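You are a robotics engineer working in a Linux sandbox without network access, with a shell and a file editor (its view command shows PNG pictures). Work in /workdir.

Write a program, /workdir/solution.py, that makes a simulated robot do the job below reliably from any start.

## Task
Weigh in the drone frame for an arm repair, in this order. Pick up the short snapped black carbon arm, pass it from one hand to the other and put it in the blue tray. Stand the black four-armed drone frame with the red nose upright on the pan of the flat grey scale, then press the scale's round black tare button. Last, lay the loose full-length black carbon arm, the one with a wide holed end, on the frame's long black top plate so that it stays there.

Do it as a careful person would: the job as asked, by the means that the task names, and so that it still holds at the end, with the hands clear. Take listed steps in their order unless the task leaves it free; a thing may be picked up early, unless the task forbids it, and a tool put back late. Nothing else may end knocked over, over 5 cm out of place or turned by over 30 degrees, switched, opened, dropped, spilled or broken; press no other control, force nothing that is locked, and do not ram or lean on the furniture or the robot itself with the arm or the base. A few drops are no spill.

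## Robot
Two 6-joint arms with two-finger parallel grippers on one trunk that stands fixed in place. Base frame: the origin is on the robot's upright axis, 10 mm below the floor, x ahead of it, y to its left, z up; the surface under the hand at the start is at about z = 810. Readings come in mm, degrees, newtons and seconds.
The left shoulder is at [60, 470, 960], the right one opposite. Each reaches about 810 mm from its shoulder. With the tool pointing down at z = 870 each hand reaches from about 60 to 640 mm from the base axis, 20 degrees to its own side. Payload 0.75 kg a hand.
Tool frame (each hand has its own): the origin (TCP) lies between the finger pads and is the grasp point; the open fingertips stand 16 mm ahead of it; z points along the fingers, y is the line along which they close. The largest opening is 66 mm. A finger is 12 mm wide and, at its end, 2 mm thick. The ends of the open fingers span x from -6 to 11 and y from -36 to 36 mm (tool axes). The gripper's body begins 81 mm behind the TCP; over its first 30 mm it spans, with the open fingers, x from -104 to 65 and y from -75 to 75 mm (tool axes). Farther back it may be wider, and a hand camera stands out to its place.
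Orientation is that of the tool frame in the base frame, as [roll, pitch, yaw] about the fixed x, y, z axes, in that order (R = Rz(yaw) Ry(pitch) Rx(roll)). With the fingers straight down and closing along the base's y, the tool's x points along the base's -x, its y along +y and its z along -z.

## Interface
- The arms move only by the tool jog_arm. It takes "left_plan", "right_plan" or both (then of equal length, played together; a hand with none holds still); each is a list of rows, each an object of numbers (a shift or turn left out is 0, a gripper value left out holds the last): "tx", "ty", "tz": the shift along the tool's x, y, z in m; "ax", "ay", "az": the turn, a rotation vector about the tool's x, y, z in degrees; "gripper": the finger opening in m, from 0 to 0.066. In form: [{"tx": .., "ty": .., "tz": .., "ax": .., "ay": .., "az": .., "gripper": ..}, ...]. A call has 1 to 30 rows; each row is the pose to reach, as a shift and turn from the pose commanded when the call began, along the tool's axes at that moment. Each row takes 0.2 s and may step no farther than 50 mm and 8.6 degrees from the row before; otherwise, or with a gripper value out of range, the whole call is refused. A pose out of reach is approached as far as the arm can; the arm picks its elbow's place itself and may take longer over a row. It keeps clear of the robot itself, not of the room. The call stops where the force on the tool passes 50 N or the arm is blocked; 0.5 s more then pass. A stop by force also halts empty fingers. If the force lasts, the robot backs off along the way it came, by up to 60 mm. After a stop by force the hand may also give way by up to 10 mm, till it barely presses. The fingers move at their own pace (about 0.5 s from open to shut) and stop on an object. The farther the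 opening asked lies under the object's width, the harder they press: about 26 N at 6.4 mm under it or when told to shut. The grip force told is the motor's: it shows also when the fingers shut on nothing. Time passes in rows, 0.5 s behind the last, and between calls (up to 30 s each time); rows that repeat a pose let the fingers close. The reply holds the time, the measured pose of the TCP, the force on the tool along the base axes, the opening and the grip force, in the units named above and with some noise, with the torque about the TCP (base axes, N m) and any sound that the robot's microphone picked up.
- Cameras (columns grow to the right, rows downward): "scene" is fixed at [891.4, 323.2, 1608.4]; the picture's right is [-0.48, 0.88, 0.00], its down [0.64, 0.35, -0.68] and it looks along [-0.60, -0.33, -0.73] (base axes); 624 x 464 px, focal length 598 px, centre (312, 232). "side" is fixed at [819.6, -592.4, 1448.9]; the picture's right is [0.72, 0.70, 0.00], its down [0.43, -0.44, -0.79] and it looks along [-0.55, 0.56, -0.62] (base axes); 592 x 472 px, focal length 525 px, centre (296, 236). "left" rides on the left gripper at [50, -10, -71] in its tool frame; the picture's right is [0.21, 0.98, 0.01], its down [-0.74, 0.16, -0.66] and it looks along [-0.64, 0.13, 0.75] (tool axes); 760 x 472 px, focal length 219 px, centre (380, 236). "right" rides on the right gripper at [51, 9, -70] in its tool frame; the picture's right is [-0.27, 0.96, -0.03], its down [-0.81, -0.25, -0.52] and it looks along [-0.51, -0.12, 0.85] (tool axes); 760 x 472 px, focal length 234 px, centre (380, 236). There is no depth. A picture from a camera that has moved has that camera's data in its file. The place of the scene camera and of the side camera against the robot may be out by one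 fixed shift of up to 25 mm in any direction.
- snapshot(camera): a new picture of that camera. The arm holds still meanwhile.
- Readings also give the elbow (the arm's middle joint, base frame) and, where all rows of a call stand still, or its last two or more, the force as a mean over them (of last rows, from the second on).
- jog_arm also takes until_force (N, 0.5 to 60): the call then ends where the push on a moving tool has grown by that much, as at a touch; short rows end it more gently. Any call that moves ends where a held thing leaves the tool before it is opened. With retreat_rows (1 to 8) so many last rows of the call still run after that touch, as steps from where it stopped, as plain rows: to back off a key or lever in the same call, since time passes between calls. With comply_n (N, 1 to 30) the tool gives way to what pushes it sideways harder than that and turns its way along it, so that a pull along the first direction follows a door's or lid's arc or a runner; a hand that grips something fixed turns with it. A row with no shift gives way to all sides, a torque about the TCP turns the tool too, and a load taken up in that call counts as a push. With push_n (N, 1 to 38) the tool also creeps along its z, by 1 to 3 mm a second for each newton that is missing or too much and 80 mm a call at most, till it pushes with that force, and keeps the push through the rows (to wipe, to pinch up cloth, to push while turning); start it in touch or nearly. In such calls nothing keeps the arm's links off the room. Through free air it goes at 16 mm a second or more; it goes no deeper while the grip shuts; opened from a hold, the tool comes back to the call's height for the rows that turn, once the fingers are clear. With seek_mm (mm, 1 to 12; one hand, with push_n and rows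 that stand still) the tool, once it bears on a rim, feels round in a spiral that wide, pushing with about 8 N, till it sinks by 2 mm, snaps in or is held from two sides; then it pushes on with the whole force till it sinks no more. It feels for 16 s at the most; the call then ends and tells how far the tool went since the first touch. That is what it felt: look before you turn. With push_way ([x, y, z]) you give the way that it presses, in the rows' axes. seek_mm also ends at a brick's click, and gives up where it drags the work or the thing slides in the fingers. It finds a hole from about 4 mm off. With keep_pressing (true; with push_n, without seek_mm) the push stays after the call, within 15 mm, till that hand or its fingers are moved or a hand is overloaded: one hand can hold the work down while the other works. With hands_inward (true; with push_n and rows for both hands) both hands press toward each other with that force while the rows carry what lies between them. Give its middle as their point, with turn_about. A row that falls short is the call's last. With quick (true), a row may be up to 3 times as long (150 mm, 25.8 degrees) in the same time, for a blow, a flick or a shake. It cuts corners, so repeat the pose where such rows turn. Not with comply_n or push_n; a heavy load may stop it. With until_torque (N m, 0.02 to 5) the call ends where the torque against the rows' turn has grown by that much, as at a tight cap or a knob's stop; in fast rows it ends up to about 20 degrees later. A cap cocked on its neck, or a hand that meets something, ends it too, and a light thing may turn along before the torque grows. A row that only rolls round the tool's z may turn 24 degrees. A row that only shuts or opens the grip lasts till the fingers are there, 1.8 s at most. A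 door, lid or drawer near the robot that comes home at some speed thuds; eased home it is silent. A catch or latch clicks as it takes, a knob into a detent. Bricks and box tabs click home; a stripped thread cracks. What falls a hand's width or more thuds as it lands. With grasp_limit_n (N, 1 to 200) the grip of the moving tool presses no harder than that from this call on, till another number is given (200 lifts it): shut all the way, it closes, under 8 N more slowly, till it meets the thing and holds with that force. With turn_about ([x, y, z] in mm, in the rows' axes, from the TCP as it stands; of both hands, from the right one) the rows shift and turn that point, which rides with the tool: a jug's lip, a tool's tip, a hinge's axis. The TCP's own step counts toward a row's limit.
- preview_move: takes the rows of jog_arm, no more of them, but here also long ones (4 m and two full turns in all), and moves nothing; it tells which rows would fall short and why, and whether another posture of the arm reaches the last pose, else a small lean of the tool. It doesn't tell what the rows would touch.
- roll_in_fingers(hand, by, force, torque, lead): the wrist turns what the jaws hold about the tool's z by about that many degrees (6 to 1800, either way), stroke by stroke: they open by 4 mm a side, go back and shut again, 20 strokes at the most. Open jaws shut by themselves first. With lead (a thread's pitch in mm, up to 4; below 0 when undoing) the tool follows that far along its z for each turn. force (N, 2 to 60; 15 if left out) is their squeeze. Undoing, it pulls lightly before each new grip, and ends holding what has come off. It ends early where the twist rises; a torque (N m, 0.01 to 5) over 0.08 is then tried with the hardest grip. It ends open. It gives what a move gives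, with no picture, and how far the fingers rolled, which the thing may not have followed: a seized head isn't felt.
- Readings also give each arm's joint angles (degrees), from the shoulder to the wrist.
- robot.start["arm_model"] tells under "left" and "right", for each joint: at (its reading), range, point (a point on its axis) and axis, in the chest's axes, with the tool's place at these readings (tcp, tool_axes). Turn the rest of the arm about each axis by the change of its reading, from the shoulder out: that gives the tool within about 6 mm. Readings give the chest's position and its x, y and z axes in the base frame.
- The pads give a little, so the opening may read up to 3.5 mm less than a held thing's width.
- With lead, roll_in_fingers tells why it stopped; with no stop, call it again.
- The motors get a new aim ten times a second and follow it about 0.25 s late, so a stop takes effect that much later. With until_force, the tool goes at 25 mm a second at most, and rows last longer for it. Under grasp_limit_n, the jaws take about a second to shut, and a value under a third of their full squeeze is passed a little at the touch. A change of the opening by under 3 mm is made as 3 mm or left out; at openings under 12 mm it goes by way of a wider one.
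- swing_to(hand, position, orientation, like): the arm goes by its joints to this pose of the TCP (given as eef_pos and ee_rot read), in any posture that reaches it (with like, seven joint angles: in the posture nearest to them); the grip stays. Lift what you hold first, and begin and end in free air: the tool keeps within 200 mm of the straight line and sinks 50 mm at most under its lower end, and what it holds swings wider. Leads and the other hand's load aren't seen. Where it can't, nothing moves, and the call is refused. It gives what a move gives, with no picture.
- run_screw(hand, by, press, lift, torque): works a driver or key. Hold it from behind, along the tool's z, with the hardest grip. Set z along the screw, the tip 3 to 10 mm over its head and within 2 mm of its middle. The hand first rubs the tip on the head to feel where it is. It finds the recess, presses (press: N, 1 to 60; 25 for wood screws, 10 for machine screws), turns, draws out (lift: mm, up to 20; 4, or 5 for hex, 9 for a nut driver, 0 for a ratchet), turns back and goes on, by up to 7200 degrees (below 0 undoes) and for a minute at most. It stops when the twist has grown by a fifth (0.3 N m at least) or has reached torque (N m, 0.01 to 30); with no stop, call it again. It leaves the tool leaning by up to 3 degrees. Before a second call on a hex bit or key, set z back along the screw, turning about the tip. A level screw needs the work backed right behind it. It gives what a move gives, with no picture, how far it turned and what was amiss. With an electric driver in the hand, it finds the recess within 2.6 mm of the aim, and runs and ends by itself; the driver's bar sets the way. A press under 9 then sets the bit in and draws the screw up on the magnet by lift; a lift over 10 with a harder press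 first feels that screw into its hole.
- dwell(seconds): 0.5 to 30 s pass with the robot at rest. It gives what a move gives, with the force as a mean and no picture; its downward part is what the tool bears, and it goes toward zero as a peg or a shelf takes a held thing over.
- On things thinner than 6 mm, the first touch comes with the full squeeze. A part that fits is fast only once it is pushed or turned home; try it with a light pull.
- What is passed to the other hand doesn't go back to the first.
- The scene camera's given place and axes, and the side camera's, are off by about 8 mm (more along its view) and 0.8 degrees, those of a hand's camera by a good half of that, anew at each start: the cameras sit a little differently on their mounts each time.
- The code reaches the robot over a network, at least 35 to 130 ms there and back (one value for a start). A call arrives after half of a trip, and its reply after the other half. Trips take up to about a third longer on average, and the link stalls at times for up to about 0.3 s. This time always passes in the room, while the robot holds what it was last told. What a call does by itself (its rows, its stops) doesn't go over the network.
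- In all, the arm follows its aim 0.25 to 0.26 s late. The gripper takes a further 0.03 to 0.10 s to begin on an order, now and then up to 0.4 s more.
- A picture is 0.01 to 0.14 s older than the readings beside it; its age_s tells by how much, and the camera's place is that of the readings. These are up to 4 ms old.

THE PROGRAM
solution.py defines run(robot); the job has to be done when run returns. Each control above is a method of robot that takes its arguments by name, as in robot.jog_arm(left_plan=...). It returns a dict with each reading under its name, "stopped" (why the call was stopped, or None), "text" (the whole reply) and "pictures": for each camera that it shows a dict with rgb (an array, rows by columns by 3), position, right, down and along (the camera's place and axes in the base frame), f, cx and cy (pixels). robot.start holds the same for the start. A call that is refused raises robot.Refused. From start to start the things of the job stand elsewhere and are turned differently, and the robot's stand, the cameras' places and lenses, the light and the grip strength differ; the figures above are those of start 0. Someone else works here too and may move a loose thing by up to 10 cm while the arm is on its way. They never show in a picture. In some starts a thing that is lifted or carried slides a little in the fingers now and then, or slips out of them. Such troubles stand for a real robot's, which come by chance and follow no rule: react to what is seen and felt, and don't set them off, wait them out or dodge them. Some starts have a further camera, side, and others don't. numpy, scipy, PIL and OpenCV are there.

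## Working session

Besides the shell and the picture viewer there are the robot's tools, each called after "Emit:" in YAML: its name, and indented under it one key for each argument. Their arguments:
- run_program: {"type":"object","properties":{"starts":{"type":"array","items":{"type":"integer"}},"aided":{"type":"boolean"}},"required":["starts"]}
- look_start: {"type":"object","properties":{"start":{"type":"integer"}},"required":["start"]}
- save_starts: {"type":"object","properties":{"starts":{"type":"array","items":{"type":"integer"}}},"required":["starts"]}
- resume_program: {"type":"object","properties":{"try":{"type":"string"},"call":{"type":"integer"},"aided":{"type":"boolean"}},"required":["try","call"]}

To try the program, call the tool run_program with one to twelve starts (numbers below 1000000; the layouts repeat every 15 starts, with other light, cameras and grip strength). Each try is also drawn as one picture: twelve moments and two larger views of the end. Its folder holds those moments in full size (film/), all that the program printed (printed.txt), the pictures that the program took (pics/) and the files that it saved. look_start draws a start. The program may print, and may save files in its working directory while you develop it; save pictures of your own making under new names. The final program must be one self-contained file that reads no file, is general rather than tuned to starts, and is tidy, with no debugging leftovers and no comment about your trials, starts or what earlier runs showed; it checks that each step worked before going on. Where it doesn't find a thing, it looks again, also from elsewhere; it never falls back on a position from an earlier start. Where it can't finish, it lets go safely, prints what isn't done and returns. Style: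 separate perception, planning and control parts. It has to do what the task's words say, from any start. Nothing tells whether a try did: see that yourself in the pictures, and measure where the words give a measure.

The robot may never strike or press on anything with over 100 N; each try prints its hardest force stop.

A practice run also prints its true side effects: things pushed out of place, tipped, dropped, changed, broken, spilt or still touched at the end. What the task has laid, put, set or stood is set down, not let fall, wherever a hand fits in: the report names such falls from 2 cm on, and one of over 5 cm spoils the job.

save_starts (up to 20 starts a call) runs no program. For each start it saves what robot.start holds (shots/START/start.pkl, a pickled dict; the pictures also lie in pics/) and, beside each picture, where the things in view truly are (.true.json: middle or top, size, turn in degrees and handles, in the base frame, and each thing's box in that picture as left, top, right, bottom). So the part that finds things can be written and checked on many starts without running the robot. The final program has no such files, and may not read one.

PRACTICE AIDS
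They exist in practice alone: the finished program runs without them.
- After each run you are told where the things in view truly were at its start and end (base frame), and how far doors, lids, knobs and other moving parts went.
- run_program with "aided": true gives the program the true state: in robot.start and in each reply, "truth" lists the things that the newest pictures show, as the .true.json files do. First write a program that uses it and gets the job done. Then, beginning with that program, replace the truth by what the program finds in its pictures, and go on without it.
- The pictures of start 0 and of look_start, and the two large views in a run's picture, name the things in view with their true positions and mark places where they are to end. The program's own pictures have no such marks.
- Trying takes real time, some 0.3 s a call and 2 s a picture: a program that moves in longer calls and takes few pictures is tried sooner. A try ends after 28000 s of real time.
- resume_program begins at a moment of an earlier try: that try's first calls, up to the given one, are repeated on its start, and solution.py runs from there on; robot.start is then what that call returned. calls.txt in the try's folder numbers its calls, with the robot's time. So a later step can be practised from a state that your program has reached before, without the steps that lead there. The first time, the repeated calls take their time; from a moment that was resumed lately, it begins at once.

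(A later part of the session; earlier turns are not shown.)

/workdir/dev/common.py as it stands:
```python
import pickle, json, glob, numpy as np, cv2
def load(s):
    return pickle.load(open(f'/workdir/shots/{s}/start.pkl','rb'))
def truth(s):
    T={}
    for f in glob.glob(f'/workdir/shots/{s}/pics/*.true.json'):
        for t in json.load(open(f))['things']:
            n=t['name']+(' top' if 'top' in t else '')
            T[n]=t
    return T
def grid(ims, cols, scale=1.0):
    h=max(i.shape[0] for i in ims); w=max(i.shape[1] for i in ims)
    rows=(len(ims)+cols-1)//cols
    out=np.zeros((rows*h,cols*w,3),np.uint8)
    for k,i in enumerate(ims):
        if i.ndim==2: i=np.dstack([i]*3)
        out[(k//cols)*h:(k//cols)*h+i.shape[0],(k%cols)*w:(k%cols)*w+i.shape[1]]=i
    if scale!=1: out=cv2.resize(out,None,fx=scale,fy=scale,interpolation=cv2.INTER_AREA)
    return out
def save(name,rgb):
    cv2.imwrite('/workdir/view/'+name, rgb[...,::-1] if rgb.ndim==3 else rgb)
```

```bash
cd /workdir; cat > dev/kin.py <<'E'
import numpy as np, pickle
from scipy.spatial.transform import Rotation as Rot
np.set_printoptions(precision=2,suppress=True,linewidth=200)
def rotv(v): return Rot.from_rotvec(np.radians(v)).as_matrix()
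def logr(R): return np.degrees(Rot.from_matrix(R).as_rotvec())
def pose(R,p):
    T=np.eye(4); T[:3,:3]=R; T[:3,3]=p; return T
def read_pose(r,h): return pose(Rot.from_euler('xyz',r[h+'_ee_rot'],degrees=True).as_matrix(), r[h+'_eef_pos'])
DOWN=np.diag([-1.,1,-1])
class Kin:
    def __init__(s,st,h):
        m=st['arm_model'][h]; s.idx=[0,1,3,4,5,6]
        c=np.array([0,0,960.])
        s.at=np.array(m['at'])[s.idx]; s.rng=np.array(m['range'])[s.idx]
        s.pt=np.array(m['point'])[s.idx]+c; s.ax=np.array(m['axis'])[s.idx]; s.ax/=np.linalg.norm(s.ax,axis=1)[:,None]
        U,_,V=np.linalg.svd(np.array(m['tool_axes']).T)
        s.T0=pose(U@V,np.array(m['tcp'])+c)
    def fk(s,q,jac=False):
        T=np.eye(4); A=[];P=[]
        for i in range(6):
            A.append(T[:3,:3]@s.ax[i]); P.append(T[:3,:3]@s.pt[i]+T[:3,3])
            R=rotv(s.ax[i]*(q[i]-s.at[i])); T=T@pose(R,s.pt[i]-R@s.pt[i])
        T=T@s.T0
        if not jac: return T
        A=np.array(A);P=np.array(P)
        return T,np.vstack([np.cross(A,T[:3,3]-P).T*np.pi/180,A.T])
    def ik(s,T,q):
        q=np.array(q,float); W=np.array([1,1,1,3,3,3.])
        for i in range(60):
            F,J=s.fk(q,True); e=np.r_[T[:3,3]-F[:3,3],logr(T[:3,:3]@F[:3,:3].T)]*W; J=J*W[:,None]
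            if np.linalg.norm(e)<0.01: return q,True
            d=np.linalg.solve(J.T@J+1e-3*np.eye(6),J.T@e); d*=min(1,15/np.abs(d).max())
            q=np.clip(q+d,s.rng[:,0],s.rng[:,1])
        return q,False
def rows(T0,Ts,g=None):
    out=[]
    for T in Ts:
        D=np.linalg.inv(T0)@T; t=D[:3,3]/1000; a=logr(D[:3,:3])
        r=dict(tx=t[0],ty=t[1],tz=t[2],ax=a[0],ay=a[1],az=a[2])
        if g is not None: r['gripper']=g
        out.append({k:float(v) for k,v in r.items()})
    return out
def interp(A,B,n):
    a=logr(A[:3,:3].T@B[:3,:3])
    return [pose(A[:3,:3]@rotv(a*k/n),A[:3,3]+(B[:3,3]-A[:3,3])*k/n) for k in range(1,n+1)]
def swing(robot,h,T):
    return robot.swing_to(hand=h,position=[float(x) for x in T[:3,3]],orientation=[float(x) for x in Rot.from_matrix(T[:3,:3]).as_euler('xyz',degrees=True)])
E
cat > solution.py <<'E'
import sys; sys.path.insert(0,'/workdir/dev')
from kin import *
def run(robot):
    st=robot.start; log=[]
    rng=np.random.default_rng(0)
    for h in ['right','left']:
        K=Kin(st,h); sg=1 if h=='left' else -1
        for base in [pose(DOWN,[380,sg*250,920]), pose(rotv([0,-40,0])@DOWN,[600,sg*130,920])]:
            r=swing(robot,h,base); C=base
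            q0,_=K.ik(C,np.array(r[h+'_joint angles'])[K.idx]); q=q0
            log.append((h,'swing',C,q,r))
            for k in range(14):
                q=q0+rng.uniform(-4,4,6)*[1,0.7,1,1,1,1] if k else q0
                T=K.fk(q)
                r=robot.jog_arm(**{h+'_plan':rows(C,interp(C,T,4))}); C=T
                log.append((h,'jog',C,q,r))
                if k%5==4:
                    r=robot.dwell(seconds=2); log.append((h,'dwell',C,q,r))
        swing(robot,h,pose(DOWN,[300,sg*350,1050]))
    pickle.dump((st,log),open('log.pkl','wb'))
E
```

```text
(no output)
```

Emit:
run_program:
  starts: [0,1]
  aided: true

```text
start 0: the program ran to its end; ended at 108 s after 70 calls; force stops 0; side effects: none; picture: runs/003_start0/film.png
truly, at the start (base frame, mm): snapped carbon arm middle [350.0, -341.0, 812.0], turned -14.0 degrees; parts tray top [435.0, 277.0, 812.0], turned 164.0 degrees; drone frame middle [657.0, -129.0, 827.0], turned -94.0 degrees; bench scale pan top [440.0, -76.0, 828.0], turned -103.0 degrees; bench scale tare button middle [326.0, -107.0, 829.0], slid to -0.0 (shut 0.0, open 2.0); spare carbon arm middle [417.0, -196.0, 812.0], turned -4.0 degrees; carbon top plate middle [645.0, -128.0, 841.0], turned -94.0 degrees; bench scale middle [422.0, -72.0, 819.0], turned -103.0 degrees; parts tray middle [435.0, 277.0, 821.0], turned 164.0 degrees; drone battery socket middle [588.0, -128.0, 839.0], turned -94.0 degrees; battery checker middle [487.0, -383.0, 823.0], turned -150.0 degrees; rear left drone arm middle [625.0, -70.0, 816.0], turned 124.0 degrees; crosswise carbon strip end middle [653.0, 194.0, 810.0], turned to 0.0 degrees (shut -100.0, open 100.0); rear right drone arm middle [618.0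, -183.0, 816.0], turned -132.0 degrees; crosswise carbon strip middle [643.0, 268.0, 810.0], turned -82.0 degrees; middle plate with press nuts middle [666.0, -129.0, 821.0], turned -94.0 degrees
truly, at the end (base frame, mm): snapped carbon arm middle [350.0, -341.0, 812.0], turned -14.0 degrees; parts tray top [435.0, 277.0, 812.0], turned 164.0 degrees; drone frame middle [657.0, -128.0, 827.0], turned -95.0 degrees; bench scale pan top [440.0, -76.0, 828.0], turned -103.0 degrees; bench scale tare button middle [326.0, -107.0, 829.0], slid to -0.0 (shut 0.0, open 2.0); spare carbon arm middle [417.0, -196.0, 812.0], turned -4.0 degrees; carbon top plate middle [645.0, -127.0, 841.0], turned -95.0 degrees; parts tray middle [435.0, 277.0, 821.0], turned 164.0 degrees; battery checker middle [487.0, -383.0, 823.0], turned -150.0 degrees; bench scale middle [422.0, -72.0, 819.0], turned -103.0 degrees; drone battery socket middle [588.0, -126.0, 839.0], turned -95.0 degrees; crosswise carbon strip middle [643.0, 268.0, 810.0], turned -82.0 degrees; rear right drone arm middle [617.0, -182.0, 816.0], turned -133.0 degrees; main plug of the large battery middle [591.0, -540.0, 814.0], turned 61.0 degrees; large flight battery middle [637.0, -537.0, 828.0], turned -102.0 degrees; crosswise carbon strip end middle [653.0, 194.0, 810.0], turned to 0.0 degrees (shut -100.0, open 100.0)
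truly, parts that move: bench scale tare button slides from 0 (shut) to 2 (open) mm: -0 at the start, -0 to -0 on the way, -0 at the end; crosswise carbon strip end turns from -100 (shut) to 100 (open) degrees: 0 at the start, 0 to 0 on the way, 0 at the end; flight camera turns from 5 (shut) to 50 (open) degrees: 35 at the start, 35 to 35 on the way, 35 at the end; woven carbon strip end turns from -100 (shut) to 100 (open) degrees: -0 at the start, -0 to -0 on the way, -0 at the end; lengthwise carbon strip end turns from -100 (shut) to 100 (open) degrees: -0 at the start, -0 to -0 on the way, -0 at the end

start 1: the program ran to its end; ended at 110 s after 70 calls; force stops 0; side effects: none; picture: runs/003_start1/film.png
truly, at the start (base frame, mm): snapped carbon arm middle [464.0, -353.0, 792.0], turned 90.0 degrees; parts tray top [350.0, 311.0, 792.0], turned 87.0 degrees; drone frame middle [639.0, -67.0, 807.0], turned -83.0 degrees; bench scale pan top [413.0, -49.0, 808.0], turned -87.0 degrees; bench scale tare button middle [312.0, -109.0, 809.0], slid to -0.0 (shut 0.0, open 2.0); spare carbon arm middle [351.0, -289.0, 792.0], turned -79.0 degrees; carbon top plate middle [626.0, -68.0, 821.0], turned -83.0 degrees; bench scale middle [395.0, -50.0, 799.0], turned -87.0 degrees; parts tray middle [350.0, 311.0, 801.0], turned 87.0 degrees; drone battery socket middle [571.0, -79.0, 819.0], turned -83.0 degrees; rear left drone arm middle [596.0, -14.0, 796.0], turned 135.0 degrees; crosswise carbon strip end middle [575.0, 263.0, 790.0], turned to 0.0 degrees (shut -100.0, open 100.0); crosswise carbon strip middle [548.0, 333.0, 790.0], turned -69.0 degrees; woven carbon strip end middle [615.0, 259.0, 790.0], turned to -0.0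 degrees (shut -100.0, open 100.0); middle plate with press nuts middle [647.0, -66.0, 801.0], turned -83.0 degrees; rear right drone arm middle [610.0, -128.0, 796.0], turned -121.0 degrees
truly, at the end (base frame, mm): snapped carbon arm middle [464.0, -353.0, 792.0], turned 90.0 degrees; parts tray top [350.0, 311.0, 792.0], turned 87.0 degrees; drone frame middle [639.0, -67.0, 807.0], turned -83.0 degrees; bench scale pan top [413.0, -49.0, 808.0], turned -87.0 degrees; bench scale tare button middle [312.0, -109.0, 809.0], slid to -0.0 (shut 0.0, open 2.0); spare carbon arm middle [351.0, -289.0, 792.0], turned -79.0 degrees; carbon top plate middle [626.0, -68.0, 821.0], turned -83.0 degrees; parts tray middle [350.0, 311.0, 801.0], turned 87.0 degrees; crosswise carbon strip middle [548.0, 333.0, 790.0], turned -69.0 degrees; crosswise carbon strip end middle [575.0, 263.0, 790.0], turned to 0.0 degrees (shut -100.0, open 100.0); battery checker middle [608.0, -380.0, 803.0], turned -91.0 degrees; bench scale middle [395.0, -50.0, 799.0], turned -87.0 degrees; woven carbon strip middle [624.0, 334.0, 790.0], turned -97.0 degrees; woven carbon strip end middle [615.0, 259.0, 790.0], turned to -0.0 degrees (shut -100.0, open 100.0); drone battery socket middle [571.0, -79.0, 819.0], turned -83.0 degrees; lengthwise carbon strip middle [668.0, 350.0, 790.0], turned -66.0 degrees
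truly, parts that move: bench scale tare button slides from 0 (shut) to 2 (open) mm: -0 at the start, -0 to -0 on the way, -0 at the end; crosswise carbon strip end turns from -100 (shut) to 100 (open) degrees: 0 at the start, 0 to 0 on the way, 0 at the end; woven carbon strip end turns from -100 (shut) to 100 (open) degrees: -0 at the start, -0 to -0 on the way, -0 at the end; flight camera turns from 5 (shut) to 50 (open) degrees: 35 at the start, 35 to 35 on the way, 35 at the end; lengthwise carbon strip end turns from -100 (shut) to 100 (open) degrees: -0 at the start, -0 to -0 on the way, -0 at the end
```

```bash
cd /workdir/dev; python3 -c "
from kin import *
for s in [0,1]:
    st,log=pickle.load(open(f'../runs/003_start{s}/log.pkl','rb'))
    prev=None
    for h,kind,C,q,r in (log[:34] if s==0 else log[34:]):
        K=Kin(st,h); qr=np.array(r[h+'_joint angles'])[K.idx]; T=read_pose(r,h)
        qi,_=K.ik(T,qr)
        print(h[0],kind[:2],'dq',np.round(q-prev,1) if prev is not None else 0,'err',qi-q,'pos',np.round(T[:3,3]-C[:3,3],1),'fk',np.round(np.abs(qi-qr).max(),2),'F',r[h+'_wrist_force'])
        prev=qi
"
```

```text
r sw dq 0 err [ 0.19  0.03 -0.12 -0.03  0.23  0.2 ] pos [-0.8  0.9  0.4] fk 0.06 F [3.3, 2.8, 6.1]
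r jo dq [-0.2 -0.   0.1  0.  -0.2 -0.2] err [ 0.15  0.04 -0.02 -0.03  0.12  0.16] pos [-0.8  0.6 -0.2] fk 0.09 F [1.8, 2.7, 7.1]
r jo dq [ 0.9 -1.3 -3.7 -3.8  2.4  3.1] err [-0.36  1.35  1.51  0.28 -0.69 -0.55] pos [ -4.2  -4.9 -16.9] fk 0.12 F [-3.2, -3.8, -8.3]
r jo dq [ 0.1  1.2  2.5  7.1  0.7 -6.7] err [-0.1   0.15 -0.05 -0.17 -0.24  0.11] pos [ 1.5 -0.4 -0.8] fk 0.04 F [2.8, 1.5, 6.1]
r jo dq [ 2.1 -4.   1.5 -5.9  0.6  4.2] err [-0.28  2.17 -0.27  0.37 -0.11 -0.13] pos [  0.7  -0.2 -12.9] fk 0.05 F [13.9, 8.2, -2.5]
r jo dq [-4.2  0.  -5.3 -0.8 -1.4  1. ] err [ 0.19  0.22  0.72 -0.05  0.47 -0.02] pos [-5.2 -2.  -5.2] fk 0.06 F [-13.2, -8.0, -2.0]
r dw dq [-0.2 -0.2 -0.7  0.  -0.5  0. ] err [ 0.14  0.37  0.45 -0.05  0.59  0.02] pos [-4.2 -1.8 -4.9] fk 0.06 F [-9.7, -7.1, -0.4]
r jo dq [ 2.4 -0.6  7.3  6.9 -0.5  0. ] err [-0.03  0.4  -0.25 -0.49  0.13  0.13] pos [ 1.5 -1.1 -1.5] fk 0.09 F [4.7, 3.1, 5.1]
r jo dq [ 0.6 -0.4 -6.7 -1.6 -1.4 -2.8] err [-0.03  0.52  1.14  0.05  0.22  0.08] pos [-5.8 -4.2 -9.4] fk 0.06 F [-7.6, -5.4, -2.8]
r jo dq [-1.6  2.3  5.3 -3.   0.2  0. ] err [-0.06 -0.08  0.11  0.23 -0.14 -0.1 ] pos [-0.3  0.2 -0. ] fk 0.08 F [2.5, 3.0, 5.9]
r jo dq [ 0.9 -3.  -4.5  4.  -2.6  2.5] err [-0.02  2.13  0.81 -0.53  0.29  0.34] pos [ -4.7  -5.5 -18.9] fk 0.07 F [-0.8, -1.5, -8.3]
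r jo dq [-4.1  0.6  2.4 -4.7  4.9 -4.9] err [ 0.16  0.11 -0.26  0.29  0.01  0.09] pos [0.2 2.4 0.4] fk 0.03 F [1.3, 1.8, 3.8]
r dw dq [-0.2 -0.1  0.3 -0.3 -0.  -0.1] err [ 0.13  0.13 -0.23  0.26  0.08  0.17] pos [-0.1  1.9  0.1] fk 0.08 F [0.0, 1.3, 4.7]
r jo dq [ 1.9 -4.  -2.5  4.2 -5.3 -0.2] err [-0.14  1.9   0.91 -0.16  0.36  0.08] pos [ -5.4  -5.3 -17.8] fk 0.07 F [-0.7, -1.4, -7.8]
r jo dq [ 0.7 -1.6 -3.8 -1.6  0.2  4.9] err [-0.16  1.68  0.86  0.17 -0.07 -0.41] pos [ -3.8  -3.2 -16.5] fk 0.12 F [-4.2, -2.2, -6.3]
r jo dq [-1.5  2.5  1.3 -4.   2.7  2.4] err [ 0.21 -0.   -0.04  0.11 -0.42 -0.24] pos [0.5 2.4 0.1] fk 0.08 F [3.0, 2.1, 4.1]
r jo dq [1.7 0.1 1.1 2.5 0.3 0.8] err [-0.17  0.11 -0.19 -0.23 -0.03 -0.01] pos [ 2.  -1.   0.1] fk 0.09 F [2.7, 0.4, 4.4]
r sw dq [  5.7  27.8 -40.6 -32.5 -18.4  17.5] err [-0.28  0.2   1.11  0.79  0.16 -0.69] pos [ -3.5  -4.9 -11. ] fk 0.08 F [-18.3, -16.2, -0.5]
r jo dq [ 0.3 -0.2 -1.1 -0.8 -0.2  0.7] err [-0.25  0.26  1.    0.69  0.17 -0.62] pos [ -3.2  -4.5 -10.8] fk 0.12 F [-17.1, -15.3, 0.8]
r jo dq [ 3.8 -0.5  1.1 -0.7  0.1  2.9] err [-0.06  0.48 -0.23  0.    0.19  0.08] pos [ 0.5 -0.7 -3.9] fk 0.14 F [3.7, 3.1, 4.6]
r jo dq [-4.2  1.1 -0.1  3.5 -3.5 -0.5] err [ 0.29  0.29  0.41 -0.29  0.16  0.59] pos [-3.2  0.5 -5.8] fk 0.11 F [-3.1, -0.9, 4.2]
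r jo dq [ 3.8  1.  -6.  -0.3  6.8  1.2] err [ 0.06  0.31  1.29 -0.38 -0.29  0.66] pos [ -3.2  -3.  -11.1] fk 0.08 F [-18.2, -20.2, -1.3]
r jo dq [-6.3 -0.3  5.7  0.  -3.7 -6.5] err [ 0.19  0.15  0.54  0.02 -0.3   0.49] pos [-2.7  1.  -4.8] fk 0.05 F [1.6, 0.9, 3.5]
r dw dq [-0.2 -0.1 -0.5 -0.   0.3 -0.5] err [ 0.17  0.15  0.62  0.03 -0.42  0.42] pos [-2.7  1.  -5.2] fk 0.11 F [-3.0, -1.7, 3.8]
r jo dq [ 5.1 -0.4 -5.6 -2.3  0.1  5.2] err [-0.18  0.68  1.26  0.62 -0.05 -0.38] pos [ -4.3  -4.6 -16.8] fk 0.04 F [-13.3, -13.0, -0.7]
r jo dq [-5.9 -1.8  1.5 -4.7  2.3 -6.9] err [ 0.05  1.65 -0.28  0.42 -0.24  0.27] pos [ -1.1   1.4 -16.6] fk 0.05 F [11.4, 8.2, 0.7]
r jo dq [ 5.7 -2.9  2.8 -0.1  1.2  0.1] err [-0.27  2.77 -0.02  0.2  -0.46 -0.14] pos [ -0.8  -3.2 -29.3] fk 0.13 F [19.3, 16.1, -5.5]
r jo dq [-3.  -3.2  0.3  3.8 -4.2  1.5] err [ 0.28  2.89 -0.12 -0.28  0.37  0.14] pos [ -4.3  -0.8 -30.6] fk 0.06 F [20.2, 18.0, -3.1]
r jo dq [ 4.1 -4.  -6.6 -1.9  2.2  2.4] err [-0.14  2.55  1.71 -0.14 -0.41  0.27] pos [ -3.5  -5.1 -39.6] fk 0.12 F [-1.0, -3.2, -8.9]
r dw dq [ 0.1 -2.5 -1.7  0.1  0.4 -0.3] err [-0.11  2.64  1.26 -0.13 -0.11  0.21] pos [ -2.9  -4.6 -38. ] fk 0.05 F [-1.4, -2.9, -8.6]
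r jo dq [-0.5 -0.8  0.   1.1  2.   0.4] err [ 0.15  0.71  0.07  0.19 -0.26 -0.29] pos [-1.5  1.9 -8.2] fk 0.1 F [7.6, 7.4, 2.8]
r jo dq [ 1.  -1.8  2.   1.3  0.5 -3.6] err [-0.28  1.74 -0.33  0.26  0.   -0.08] pos [  1.2  -2.2 -17.1] fk 0.11 F [12.5, 10.2, 0.0]
r jo dq [-4.1  1.3 -3.7  1.6 -3.5  5.6] err [ 0.15 -0.1   1.6   0.12 -0.2  -0.22] pos [-5.6 -1.7 -9.8] fk 0.08 F [-19.2, -14.5, -0.2]
r jo dq [-3.3 -3.  -1.3 -1.5 -0.9 -0.8] err [0.27 2.9  0.78 0.22 0.24 0.16] pos [ -5.6  -0.1 -38.9] fk 0.13 F [5.1, 3.8, -5.8]
l sw dq 0 err [ 0.26  1.9  -0.03 -0.14  0.05  0.31] pos [ -2.   -0.2 -12.7] fk 0.06 F [12.4, -10.6, -0.4]
l jo dq [-0.3 -1.9  0.   0.1 -0.  -0.3] err [ 0.12  1.83  0.09 -0.06 -0.06  0.03] pos [ -1.8   0.5 -12.8] fk 0.06 F [4.7, -4.4, -4.3]
l jo dq [ 3.4 -3.9  2.8 -3.5 -0.9 -0.6] err [-0.18  2.05 -0.26  0.13  0.24  0.43] pos [ -0.3   1.3 -12.3] fk 0.11 F [14.5, -8.7, -0.5]
l jo dq [-3.5  2.7 -0.5  1.9 -1.1  3. ] err [ 0.05  0.11  0.64 -0.    0.09 -0.39] pos [-3.8  2.2 -3.5] fk 0.05 F [-6.9, 5.5, 2.2]
l jo dq [ 3.1 -2.7 -4.1  5.5  0.3 -5. ] err [-0.33  1.7   1.17 -0.16 -0.27  0.04] pos [ -3.8   6.4 -17.5] fk 0.1 F [-0.7, 1.4, -8.9]
l jo dq [ 0.3 -0.   1.4 -0.1  5.1  4.5] err [-0.02 -0.01 -0.02 -0.08 -0.16 -0.11] pos [ 0.8 -0.1  0.1] fk 0.09 F [0.7, -0.2, 3.8]
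l dw dq [0.  0.  0.  0.1 0.2 0.1] err [-0.07  0.01 -0.02 -0.08 -0.05  0.03] pos [ 0.7  0.4 -0. ] fk 0.05 F [2.7, -0.9, 4.1]
l jo dq [-0.1 -3.2 -4.2 -2.2 -1.6 -4.7] err [-0.16  1.78  1.18  0.19  0.01  0.1 ] pos [ -5.4   4.7 -18.1] fk 0.08 F [-0.7, -1.0, -7.7]
l jo dq [-3.6  1.9  2.2 -0.9 -4.2  2.8] err [ 0.05 -0.11  0.02  0.1   0.16 -0.32] pos [-0.8 -0.2  0.7] fk 0.13 F [2.2, -3.3, 5.6]
l jo dq [ 1.  -4.5  3.3 -0.2 -1.7  2.3] err [-0.18  2.05 -0.43  0.04  0.5  -0.06] pos [ -0.2   1.4 -11.6] fk 0.05 F [13.6, -8.6, -0.7]
l jo dq [ 3.8  0.8 -4.9 -3.1  4.8 -4.6] err [-0.26  0.03  1.07  0.25 -0.5   0.33] pos [-2.8  3.4 -5.3] fk 0.1 F [-11.5, 8.5, -3.5]
l jo dq [-2.9  0.   4.1 -1.2 -0.9  4.1] err [ 0.21  0.23  0.07  0.11 -0.27 -0.4 ] pos [-0.8 -1.6 -1.9] fk 0.14 F [2.5, -3.1, 6.7]
l dw dq [-0.2 -0.2 -0.1 -0.1  0.3  0.4] err [ 0.2   0.28  0.09  0.03 -0.28 -0.28] pos [-0.7 -1.2 -2.3] fk 0.08 F [2.6, -2.9, 5.8]
l jo dq [-3.4 -1.5 -7.3  5.2 -3.  -2.5] err [ 0.05  1.61  0.9  -0.1   0.25  0.08] pos [ -5.5   3.3 -16.5] fk 0.07 F [-3.1, 1.1, -5.1]
l jo dq [ 5.5 -1.1  5.9  0.4  6.4 -2.2] err [-0.27  1.05  0.15 -0.11 -0.43  0.1 ] pos [ 0.9  1.9 -7.4] fk 0.06 F [7.6, -5.5, 0.4]
l jo dq [-6.1 -3.3 -0.5 -0.9 -2.9  0.2] err [ 0.04  1.99  0.6   0.29  0.37 -0.1 ] pos [ -6.    2.3 -15.5] fk 0.07 F [0.5, -1.4, -5.6]
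l jo dq [ 4.8 -0.6 -1.9 -1.7 -0.3  5.1] err [-0.35  0.63  0.95  0.37 -0.22 -0.42] pos [-3.5  4.  -8.5] fk 0.09 F [-9.0, 7.0, -2.8]
l sw dq [  4.   30.9 -43.4 -33.3 -17.3  19.6] err [-0.13  0.34  0.86  0.6   0.53 -0.57] pos [ -3.9   4.3 -11. ] fk 0.07 F [-16.2, 14.0, 0.0]
l jo dq [ 0.1 -0.3 -0.9 -0.6 -0.5  0.6] err [-0.17  0.33  0.88  0.41  0.02 -0.23] pos [ -2.6   3.5 -10.2] fk 0.06 F [-9.7, 9.0, 1.3]
l jo dq [-3.1  0.1 -3.3  2.1 -0.1  4.1] err [ 0.13  0.11  1.71 -0.25 -0.43  0.23] pos [ -5.    2.  -12.1] fk 0.06 F [-18.9, 13.8, -1.2]
l jo dq [ 0.6  2.   3.1 -2.4  3.  -3.3] err [-0.18  0.32  0.08  0.28 -0.2   0.29] pos [ 0.1  1.2 -4.2] fk 0.08 F [0.7, 1.5, 3.9]
l jo dq [ 4.  -0.6 -6.   2.6 -3.3 -2.5] err [-0.28  0.85  1.62 -0.2   0.02  0.31] pos [ -3.5   7.7 -20.4] fk 0.18 F [-12.6, 11.6, -2.6]
l jo dq [ 3.  -1.6  1.7 -3.1  3.9 -2.2] err [-0.31  1.44 -0.15  0.5  -0.33  0.01] pos [  0.7   1.8 -15.1] fk 0.08 F [9.6, -8.2, 1.3]
l dw dq [ 0.3 -1.4  0.1 -0.5  0.3 -0. ] err [-0.25  1.39  0.09  0.4  -0.34  0.03] pos [ -0.2   2.  -16. ] fk 0.08 F [9.9, -8.6, 0.5]
l jo dq [-2.  -1.3  2.4 -1.2 -0.3  1.1] err [ 0.06  1.36 -0.    0.28 -0.03 -0.08] pos [ -2.2   0.3 -14.9] fk 0.06 F [9.7, -9.0, 1.9]
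l jo dq [-2.8 -3.4 -2.1 -2.  -3.1 -1.7] err [0.2  2.81 0.8  0.24 0.44 0.02] pos [ -6.6   2.6 -37.2] fk 0.12 F [-1.3, -0.3, -7.3]
l jo dq [ 2.9 -0.4 -4.   4.5  2.9  7.8] err [-0.33  0.46  0.63  0.09  0.04 -0.62] pos [-0.4  4.9 -9.4] fk 0.08 F [-18.2, 17.3, -1.6]
l jo dq [ 1.1 -2.9  6.1  2.1 -2.6 -1.2] err [-0.16  2.71 -0.01 -0.19  0.21  0.36] pos [ -1.7   4.9 -29. ] fk 0.09 F [19.0, -16.9, -3.7]
l jo dq [ 0.7 -2.4 -0.9 -2.  -1.9 -0.2] err [-0.2   2.38  0.46  0.28  0.46 -0.  ] pos [ -3.6   6.2 -29.7] fk 0.08 F [-4.2, 4.5, -5.0]
l dw dq [ 0.2 -2.4 -0.5 -0.3 -0.5  0. ] err [-0.19  2.41  0.36  0.3   0.52 -0.04] pos [ -3.5   6.  -29.5] fk 0.09 F [-5.0, 4.0, -5.5]
l jo dq [-2.6 -4.5 -4.1 -5.3  0.9 -2.7] err [ 0.05  2.65  1.12  0.43 -0.26 -0.05] pos [ -4.6   1.5 -37.6] fk 0.16 F [-1.7, 1.5, -7.9]
l jo dq [-1.2  0.1 -3.3  6.5  1.9  3.2] err [ 0.26  0.37  0.74  0.08 -0.02 -0.29] pos [-4.1 -0.7 -9.3] fk 0.03 F [-18.8, 16.0, -1.9]
l jo dq [ 3.5 -0.4 -1.4 -1.9 -0.9  0.3] err [-0.1   0.79  0.16  0.38  0.72 -0.11] pos [ -1.7   3.1 -11.5] fk 0.13 F [-16.9, 16.2, 0.2]
l jo dq [-2.8  0.5  7.5 -3.3 -3.9 -3.4] err [ 0.18  0.66 -0.48  0.8   0.33 -0.16] pos [-2.  -2.5 -5.4] fk 0.04 F [3.3, -4.5, 6.0]
```

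```bash
cd /workdir; cat > solution.py <<'E'
import sys; sys.path.insert(0,'/workdir/dev')
from kin import *
def run(robot):
    st=robot.start; log=[]
    T={t['name']:t for t in st['truth'] if 'centre' in t}
    z0=T['bench scale']['foot_top_z'][0]
    c={k:np.array(v['centre']) for k,v in T.items()}
    def shot(h,R,p,tag):
        try: r=swing(robot,h,pose(R,p))
        except robot.Refused as e: print(tag,e); return
        r=robot.dwell(seconds=0.5)
        s=robot.snapshot(camera=h)
        log.append((tag,h,r,s['pictures'][h],s['truth']))
    def ori(yaw=0,pitch=0): return rotv([0,0,yaw])@rotv([0,-pitch,0])@DOWN
    def at(k,dx,dy,z): return [c[k][0]+dx,c[k][1]+dy,z0+z]
    swing(robot,'left',pose(DOWN,[300,400,1050]))
    h='right'
    shot(h,ori(0,0),at('snapped carbon arm',80,0,200),'snap_hi')
    shot(h,ori(0,0),at('snapped carbon arm',30,0,60),'snap_lo')
    shot(h,ori(90,0),at('snapped carbon arm',0,30,60),'snap_lo90')
    shot(h,ori(90,0),at('spare carbon arm',0,60,180),'spare_hi90')
    shot(h,ori(90,0),at('spare carbon arm',0,35,65),'spare_lo90')
    shot(h,ori(0,-25),at('spare carbon arm',40,0,90),'spare_lo')
    shot(h,ori(-60,0),at('spare carbon arm',40,0,180),'spare_-60')
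    shot(h,ori(0,0),at('bench scale',60,0,200),'scale_hi')
    shot(h,ori(0,-15),at('bench scale',0,0,130),'scale_lo')
    shot(h,ori(0,0),at('bench scale tare button',20,0,70),'button')
    shot(h,ori(0,30),at('drone frame',-40,0,200),'drone_hi')
    shot(h,ori(0,35),at('drone frame',-20,0,110),'drone_lo')
    shot(h,ori(0,40),at('drone frame',-90,0,95),'drone_rear')
    shot(h,ori(70,35),at('drone frame',-20,-50,90),'drone_side')
    shot(h,ori(40,35),at('drone frame',20,0,150),'drone_diag')
    shot(h,ori(30,30)@rotv([0,0,150]),at('drone frame',-90,-30,220),'drone_flip_hi')
    shot(h,ori(30,30)@rotv([0,0,150]),at('drone frame',-60,-10,140),'drone_flip')
    shot(h,ori(30,30)@rotv([0,0,150]),at('drone frame',-30,0,100),'drone_flip_lo')
    swing(robot,'right',pose(DOWN,[300,-400,1050]))
    h='left'
    shot(h,ori(0,0),at('parts tray',90,0,220),'tray_hi')
    shot(h,ori(-60,0),at('parts tray',30,-90,180),'tray_60')
    shot(h,ori(-50,30),at('bench scale',0,0,200),'scale_l')
    shot(h,ori(-20,40),at('drone frame',-100,150,200),'drone_l')
    pickle.dump((st,log),open('log.pkl','wb'))
E
```

```text
(no output)
```

Emit:
run_program:
  starts: [0]
  aided: true

```text
start 0: the program ran to its end; ended at 57 s after 62 calls; force stops 0; side effects: none; picture: runs/004_start0/film.png
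truly, at the start (base frame, mm): snapped carbon arm middle [350.0, -341.0, 812.0], turned -14.0 degrees; parts tray top [435.0, 277.0, 812.0], turned 164.0 degrees; drone frame middle [657.0, -129.0, 827.0], turned -94.0 degrees; bench scale pan top [440.0, -76.0, 828.0], turned -103.0 degrees; bench scale tare button middle [326.0, -107.0, 829.0], slid to -0.0 (shut 0.0, open 2.0); spare carbon arm middle [417.0, -196.0, 812.0], turned -4.0 degrees; carbon top plate middle [645.0, -128.0, 841.0], turned -94.0 degrees; bench scale middle [422.0, -72.0, 819.0], turned -103.0 degrees; parts tray middle [435.0, 277.0, 821.0], turned 164.0 degrees; drone battery socket middle [588.0, -128.0, 839.0], turned -94.0 degrees; battery checker middle [487.0, -383.0, 823.0], turned -150.0 degrees; rear left drone arm middle [625.0, -70.0, 816.0], turned 124.0 degrees; crosswise carbon strip end middle [653.0, 194.0, 810.0], turned to 0.0 degrees (shut -100.0, open 100.0); rear right drone arm middle [618.0, -183.0, 816.0], turned -132.0 degrees; crosswise carbon strip middle [643.0, 268.0, 810.0], turned -82.0 degrees; middle plate with press nuts middle [666.0, -129.0, 821.0], turned -94.0 degrees
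truly, at the end (base frame, mm): snapped carbon arm middle [350.0, -341.0, 812.0], turned -14.0 degrees; parts tray top [435.0, 277.0, 812.0], turned 164.0 degrees; drone frame middle [657.0, -129.0, 827.0], turned -94.0 degrees; bench scale pan top [440.0, -76.0, 828.0], turned -103.0 degrees; bench scale tare button middle [326.0, -107.0, 829.0], slid to -0.0 (shut 0.0, open 2.0); spare carbon arm middle [417.0, -196.0, 812.0], turned -4.0 degrees; carbon top plate middle [645.0, -128.0, 841.0], turned -94.0 degrees; rear left drone arm middle [625.0, -70.0, 816.0], turned 124.0 degrees; drone battery socket middle [588.0, -128.0, 839.0], turned -94.0 degrees; plate screw middle [595.0, -139.0, 840.0], turned -94.0 degrees; bench scale middle [422.0, -72.0, 819.0], turned -103.0 degrees; middle plate with press nuts middle [666.0, -129.0, 821.0], turned -94.0 degrees; front left drone arm middle [714.0, -75.0, 816.0], turned 48.0 degrees; carbon nose plate middle [711.0, -132.0, 848.0], turned -94.0 degrees; crosswise carbon strip end middle [653.0, 194.0, 810.0], turned to 0.0 degrees (shut -100.0, open 100.0); red camera guards middle [717.0, -133.0, 829.0], turned -94.0 degrees
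truly, parts that move: bench scale tare button slides from 0 (shut) to 2 (open) mm: -0 at the start, -0 to -0 on the way, -0 at the end; crosswise carbon strip end turns from -100 (shut) to 100 (open) degrees: 0 at the start, 0 to 0 on the way, 0 at the end; flight camera turns from 5 (shut) to 50 (open) degrees: 35 at the start, 35 to 35 on the way, 35 at the end; woven carbon strip end turns from -100 (shut) to 100 (open) degrees: -0 at the start, -0 to -0 on the way, -0 at the end; lengthwise carbon strip end turns from -100 (shut) to 100 (open) degrees: -0 at the start, -0 to -0 on the way, -0 at the end; bend tester plunger slides from 0 (shut) to 39 (open) mm: -0 at the start, -0 to -0 on the way, -0 at the end; tester power button slides from 0 (shut) to 2 (open) mm: -0 at the start, -0 to -0 on the way, -0 at the end
scale_hi it found no way there; nothing moved
drone_hi it found no way there; nothing moved
drone_diag it found no way there; nothing moved
```

```bash
cd /workdir/dev; python3 -c "
from kin import *
from common import *
st,log=pickle.load(open('../runs/004_start0/log.pkl','rb'))
L={l[0]:l for l in log}
ims=[]
for k in ['drone_hi','drone_lo','drone_rear','drone_side','drone_diag','drone_flip']:
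    if k in L: ims.append((255*(L[k][3]['rgb']/255.)**0.6).astype(np.uint8))
save('a.png',grid(ims,2,1.2))
"
```

```text
(no output)
```

View /workdir/view/a.png

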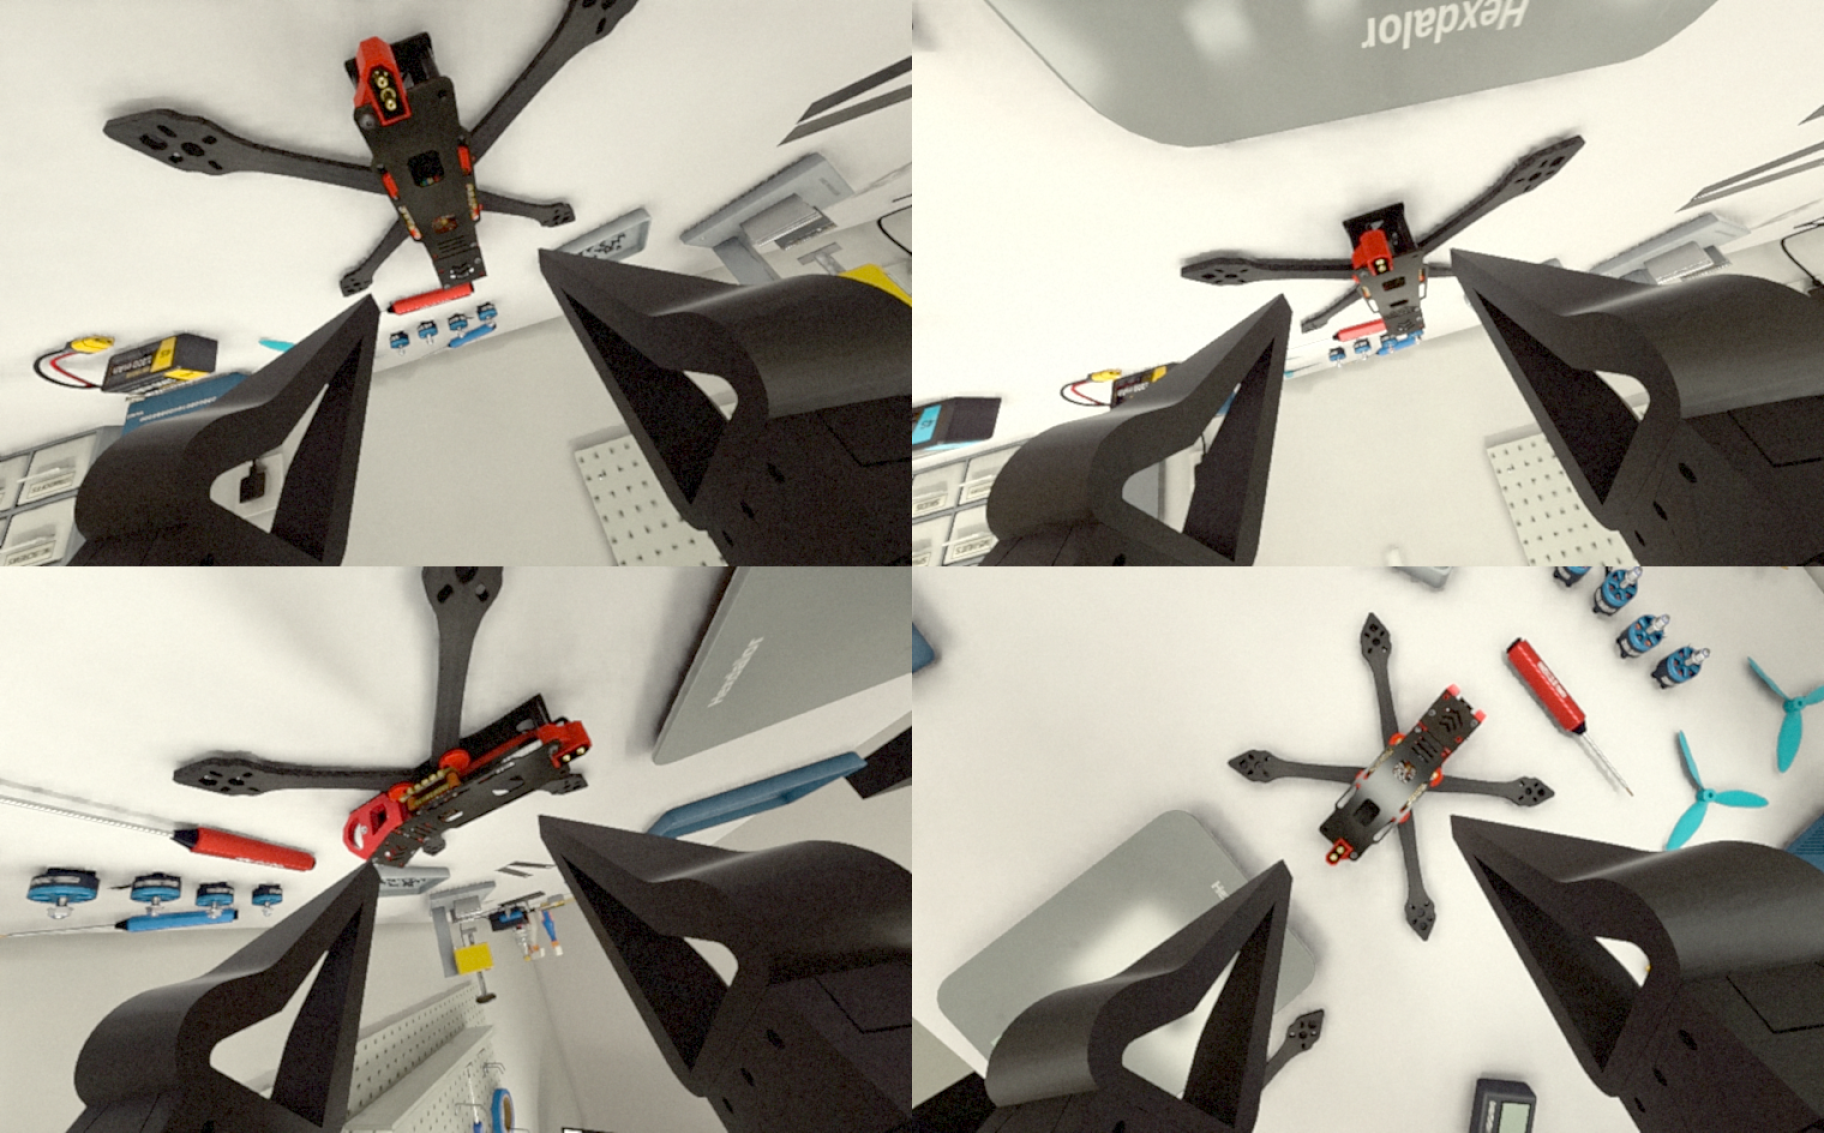

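```bash
cd /workdir/dev; cat >> common.py <<'E'
def camR(p): return np.array([p['right'],p['down'],p['along']])
def proj(p,X):
    Y=(np.asarray(X,float)-p['position'])@camR(p).T
    return np.stack([p['cx']+p['f']*Y[...,0]/Y[...,2],p['cy']+p['f']*Y[...,1]/Y[...,2]],-1)
def ortho(p,c,yaw,w,h,res,gamma=1):
    a=np.radians(yaw); u=(np.arange(int(w/res))+.5)*res-w/2; v=-((np.arange(int(h/res))+.5)*res-h/2)
    U,V=np.meshgrid(u,v)
    X=np.stack([c[0]+U*np.cos(a)-V*np.sin(a),c[1]+U*np.sin(a)+V*np.cos(a),np.full_like(U,c[2])],-1)
    uv=(proj(p,X)-0.5).astype(np.float32)
    im=cv2.remap(p['rgb'],uv[...,0],uv[...,1],cv2.INTER_CUBIC)
    return (255*(im/255.)**gamma).astype(np.uint8)
def ticks(im,res,step=10):
    im=im.copy();h,w=im.shape[:2]
    for x in np.arange(-300,301,step):
        for y in np.arange(-300,301,step):
            cv2.circle(im,(int(w/2+x/res),int(h/2-y/res)),2 if x%50==0 and y%50==0 else 1,(0,255,0) if x%50==0 and y%50==0 else (0,120,255),-1)
    return im
E
python3 -c "
from kin import *
from common import *
st,log=pickle.load(open('../runs/004_start0/log.pkl','rb'))
L={l[0]:l for l in log}
TT={}
for l in log:
    for t in l[4]:
        if 'centre' in t: TT[t['name']]=t
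c=np.array([657,-129,810]);R=rotv([0,0,-4])
for n,t in TT.items():
    d=R.T@(np.array(t['centre'])-c)
    if np.linalg.norm(d)<400: print(n,np.round(d,1),t.get('size'),t.get('yaw'),t.get('tilt'),t.get('foot_top_z'))
a=ticks(ortho(L['drone_flip_lo'][3],[657,-129,842],-4,300,260,1/3,0.6),1/3)
b=ticks(ortho(L['scale_lo'][3],[422,-72,828],-13,300,260,1/3),1/3)
c=ticks(ortho(L['snap_lo90'][3],[350,-341,815],-14,150,60,1/6,0.6),1/6)
d=ticks(ortho(L['spare_lo90'][3],[417,-196,815],-4,150,60,1/6,0.6),1/6)
e=cv2.resize((255*(L['drone_side'][3]['rgb'][90:260,270:510]/255.)**0.5).astype(np.uint8),(600,425),interpolation=cv2.INTER_CUBIC)
f=ticks(ortho(L['tray_hi'][3],[435,277,832],164,300,212.5,1/2),1/2)
g=cv2.resize(L['button'][3]['rgb'][:425,80:680],(600,425))
save('a.png',np.vstack([np.hstack([a,b]),np.hstack([c,d]),np.hstack([e,f,g])]))
"
```

```text
snapped carbon arm [-291.5 -232.9    2. ] [77.0, 15.0, 5.0] -14.0 0 [810.0, 815.0]
drone frame [ 0.  0. 17.] [49.0, 157.0, 35.0] -94.0 0 [810.0, 845.0]
bench scale tare button [-331.7   -1.1   19. ] None None None None
spare carbon arm [-234.7  -83.6    2. ] [125.0, 26.0, 5.0] -4.0 0 [810.0, 815.0]
carbon top plate [-12.    0.2  31. ] [43.0, 107.0, 2.0] -94.0 0 [840.0, 842.0]
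battery checker [-151.9 -265.2   13. ] [84.0, 48.0, 26.0] -150.0 0 [810.0, 836.0]
rear right drone arm [-35.1 -56.6   6. ] [125.0, 26.0, 5.0] -132.0 180 [814.0, 819.0]
drone battery socket [-68.9  -3.8  29. ] [8.0, 16.0, 16.0] -94.0 0 [831.0, 846.0]
bench scale [-238.4   40.5    9. ] [170.0, 220.0, 18.0] -103.0 0 [810.0, 828.0]
main plug of the small battery [  45.2 -288.5    4. ] [8.0, 16.0, 22.0] 68.0 90 [810.0, 818.0]
small battery black lead [  58.  -327.8   12. ] None None None None
small battery red lead [  65.9 -326.2   11. ] None None None None
middle plate with press nuts [ 9.   0.6 11. ] [51.0, 57.0, 5.0] -94.0 180 [819.0, 823.0]
rear left drone arm [-36.   56.6   6. ] [125.0, 26.0, 5.0] 124.0 180 [814.0, 819.0]
front right drone arm [ 53.1 -56.4   6. ] [125.0, 26.0, 5.0] -56.0 180 [814.0, 819.0]
carbon nose plate [54.1  0.8 38. ] [35.0, 27.0, 2.0] -94.0 25 [841.0, 855.0]
plate screw [51.2 13.6 35. ] [6.0, 5.0, 8.0] -94.0 25 [841.0, 850.0]
front left drone arm [53.1 57.8  6. ] [125.0, 26.0, 5.0] 48.0 180 [814.0, 819.0]
red camera guards [60.1  0.2 19. ] [39.0, 52.0, 43.0] -94.0 25 [799.0, 859.0]
flight camera [66.1  0.6 23. ] None None None None
crosswise carbon strip [-41.7 395.1   0. ] [75.0, 20.0, 1.0] -82.0 0 [810.0, 811.0]
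crosswise carbon strip end [-26.5 321.9   0. ] None None None None
woven carbon strip [ 30.8 391.1   0. ] [75.0, 20.0, 1.0] -79.0 0 [810.0, 811.0]
woven carbon strip end [ 50.8 319.3   0. ] None None None None
lengthwise carbon strip end [ 80.4 326.4   0. ] None None None None
```

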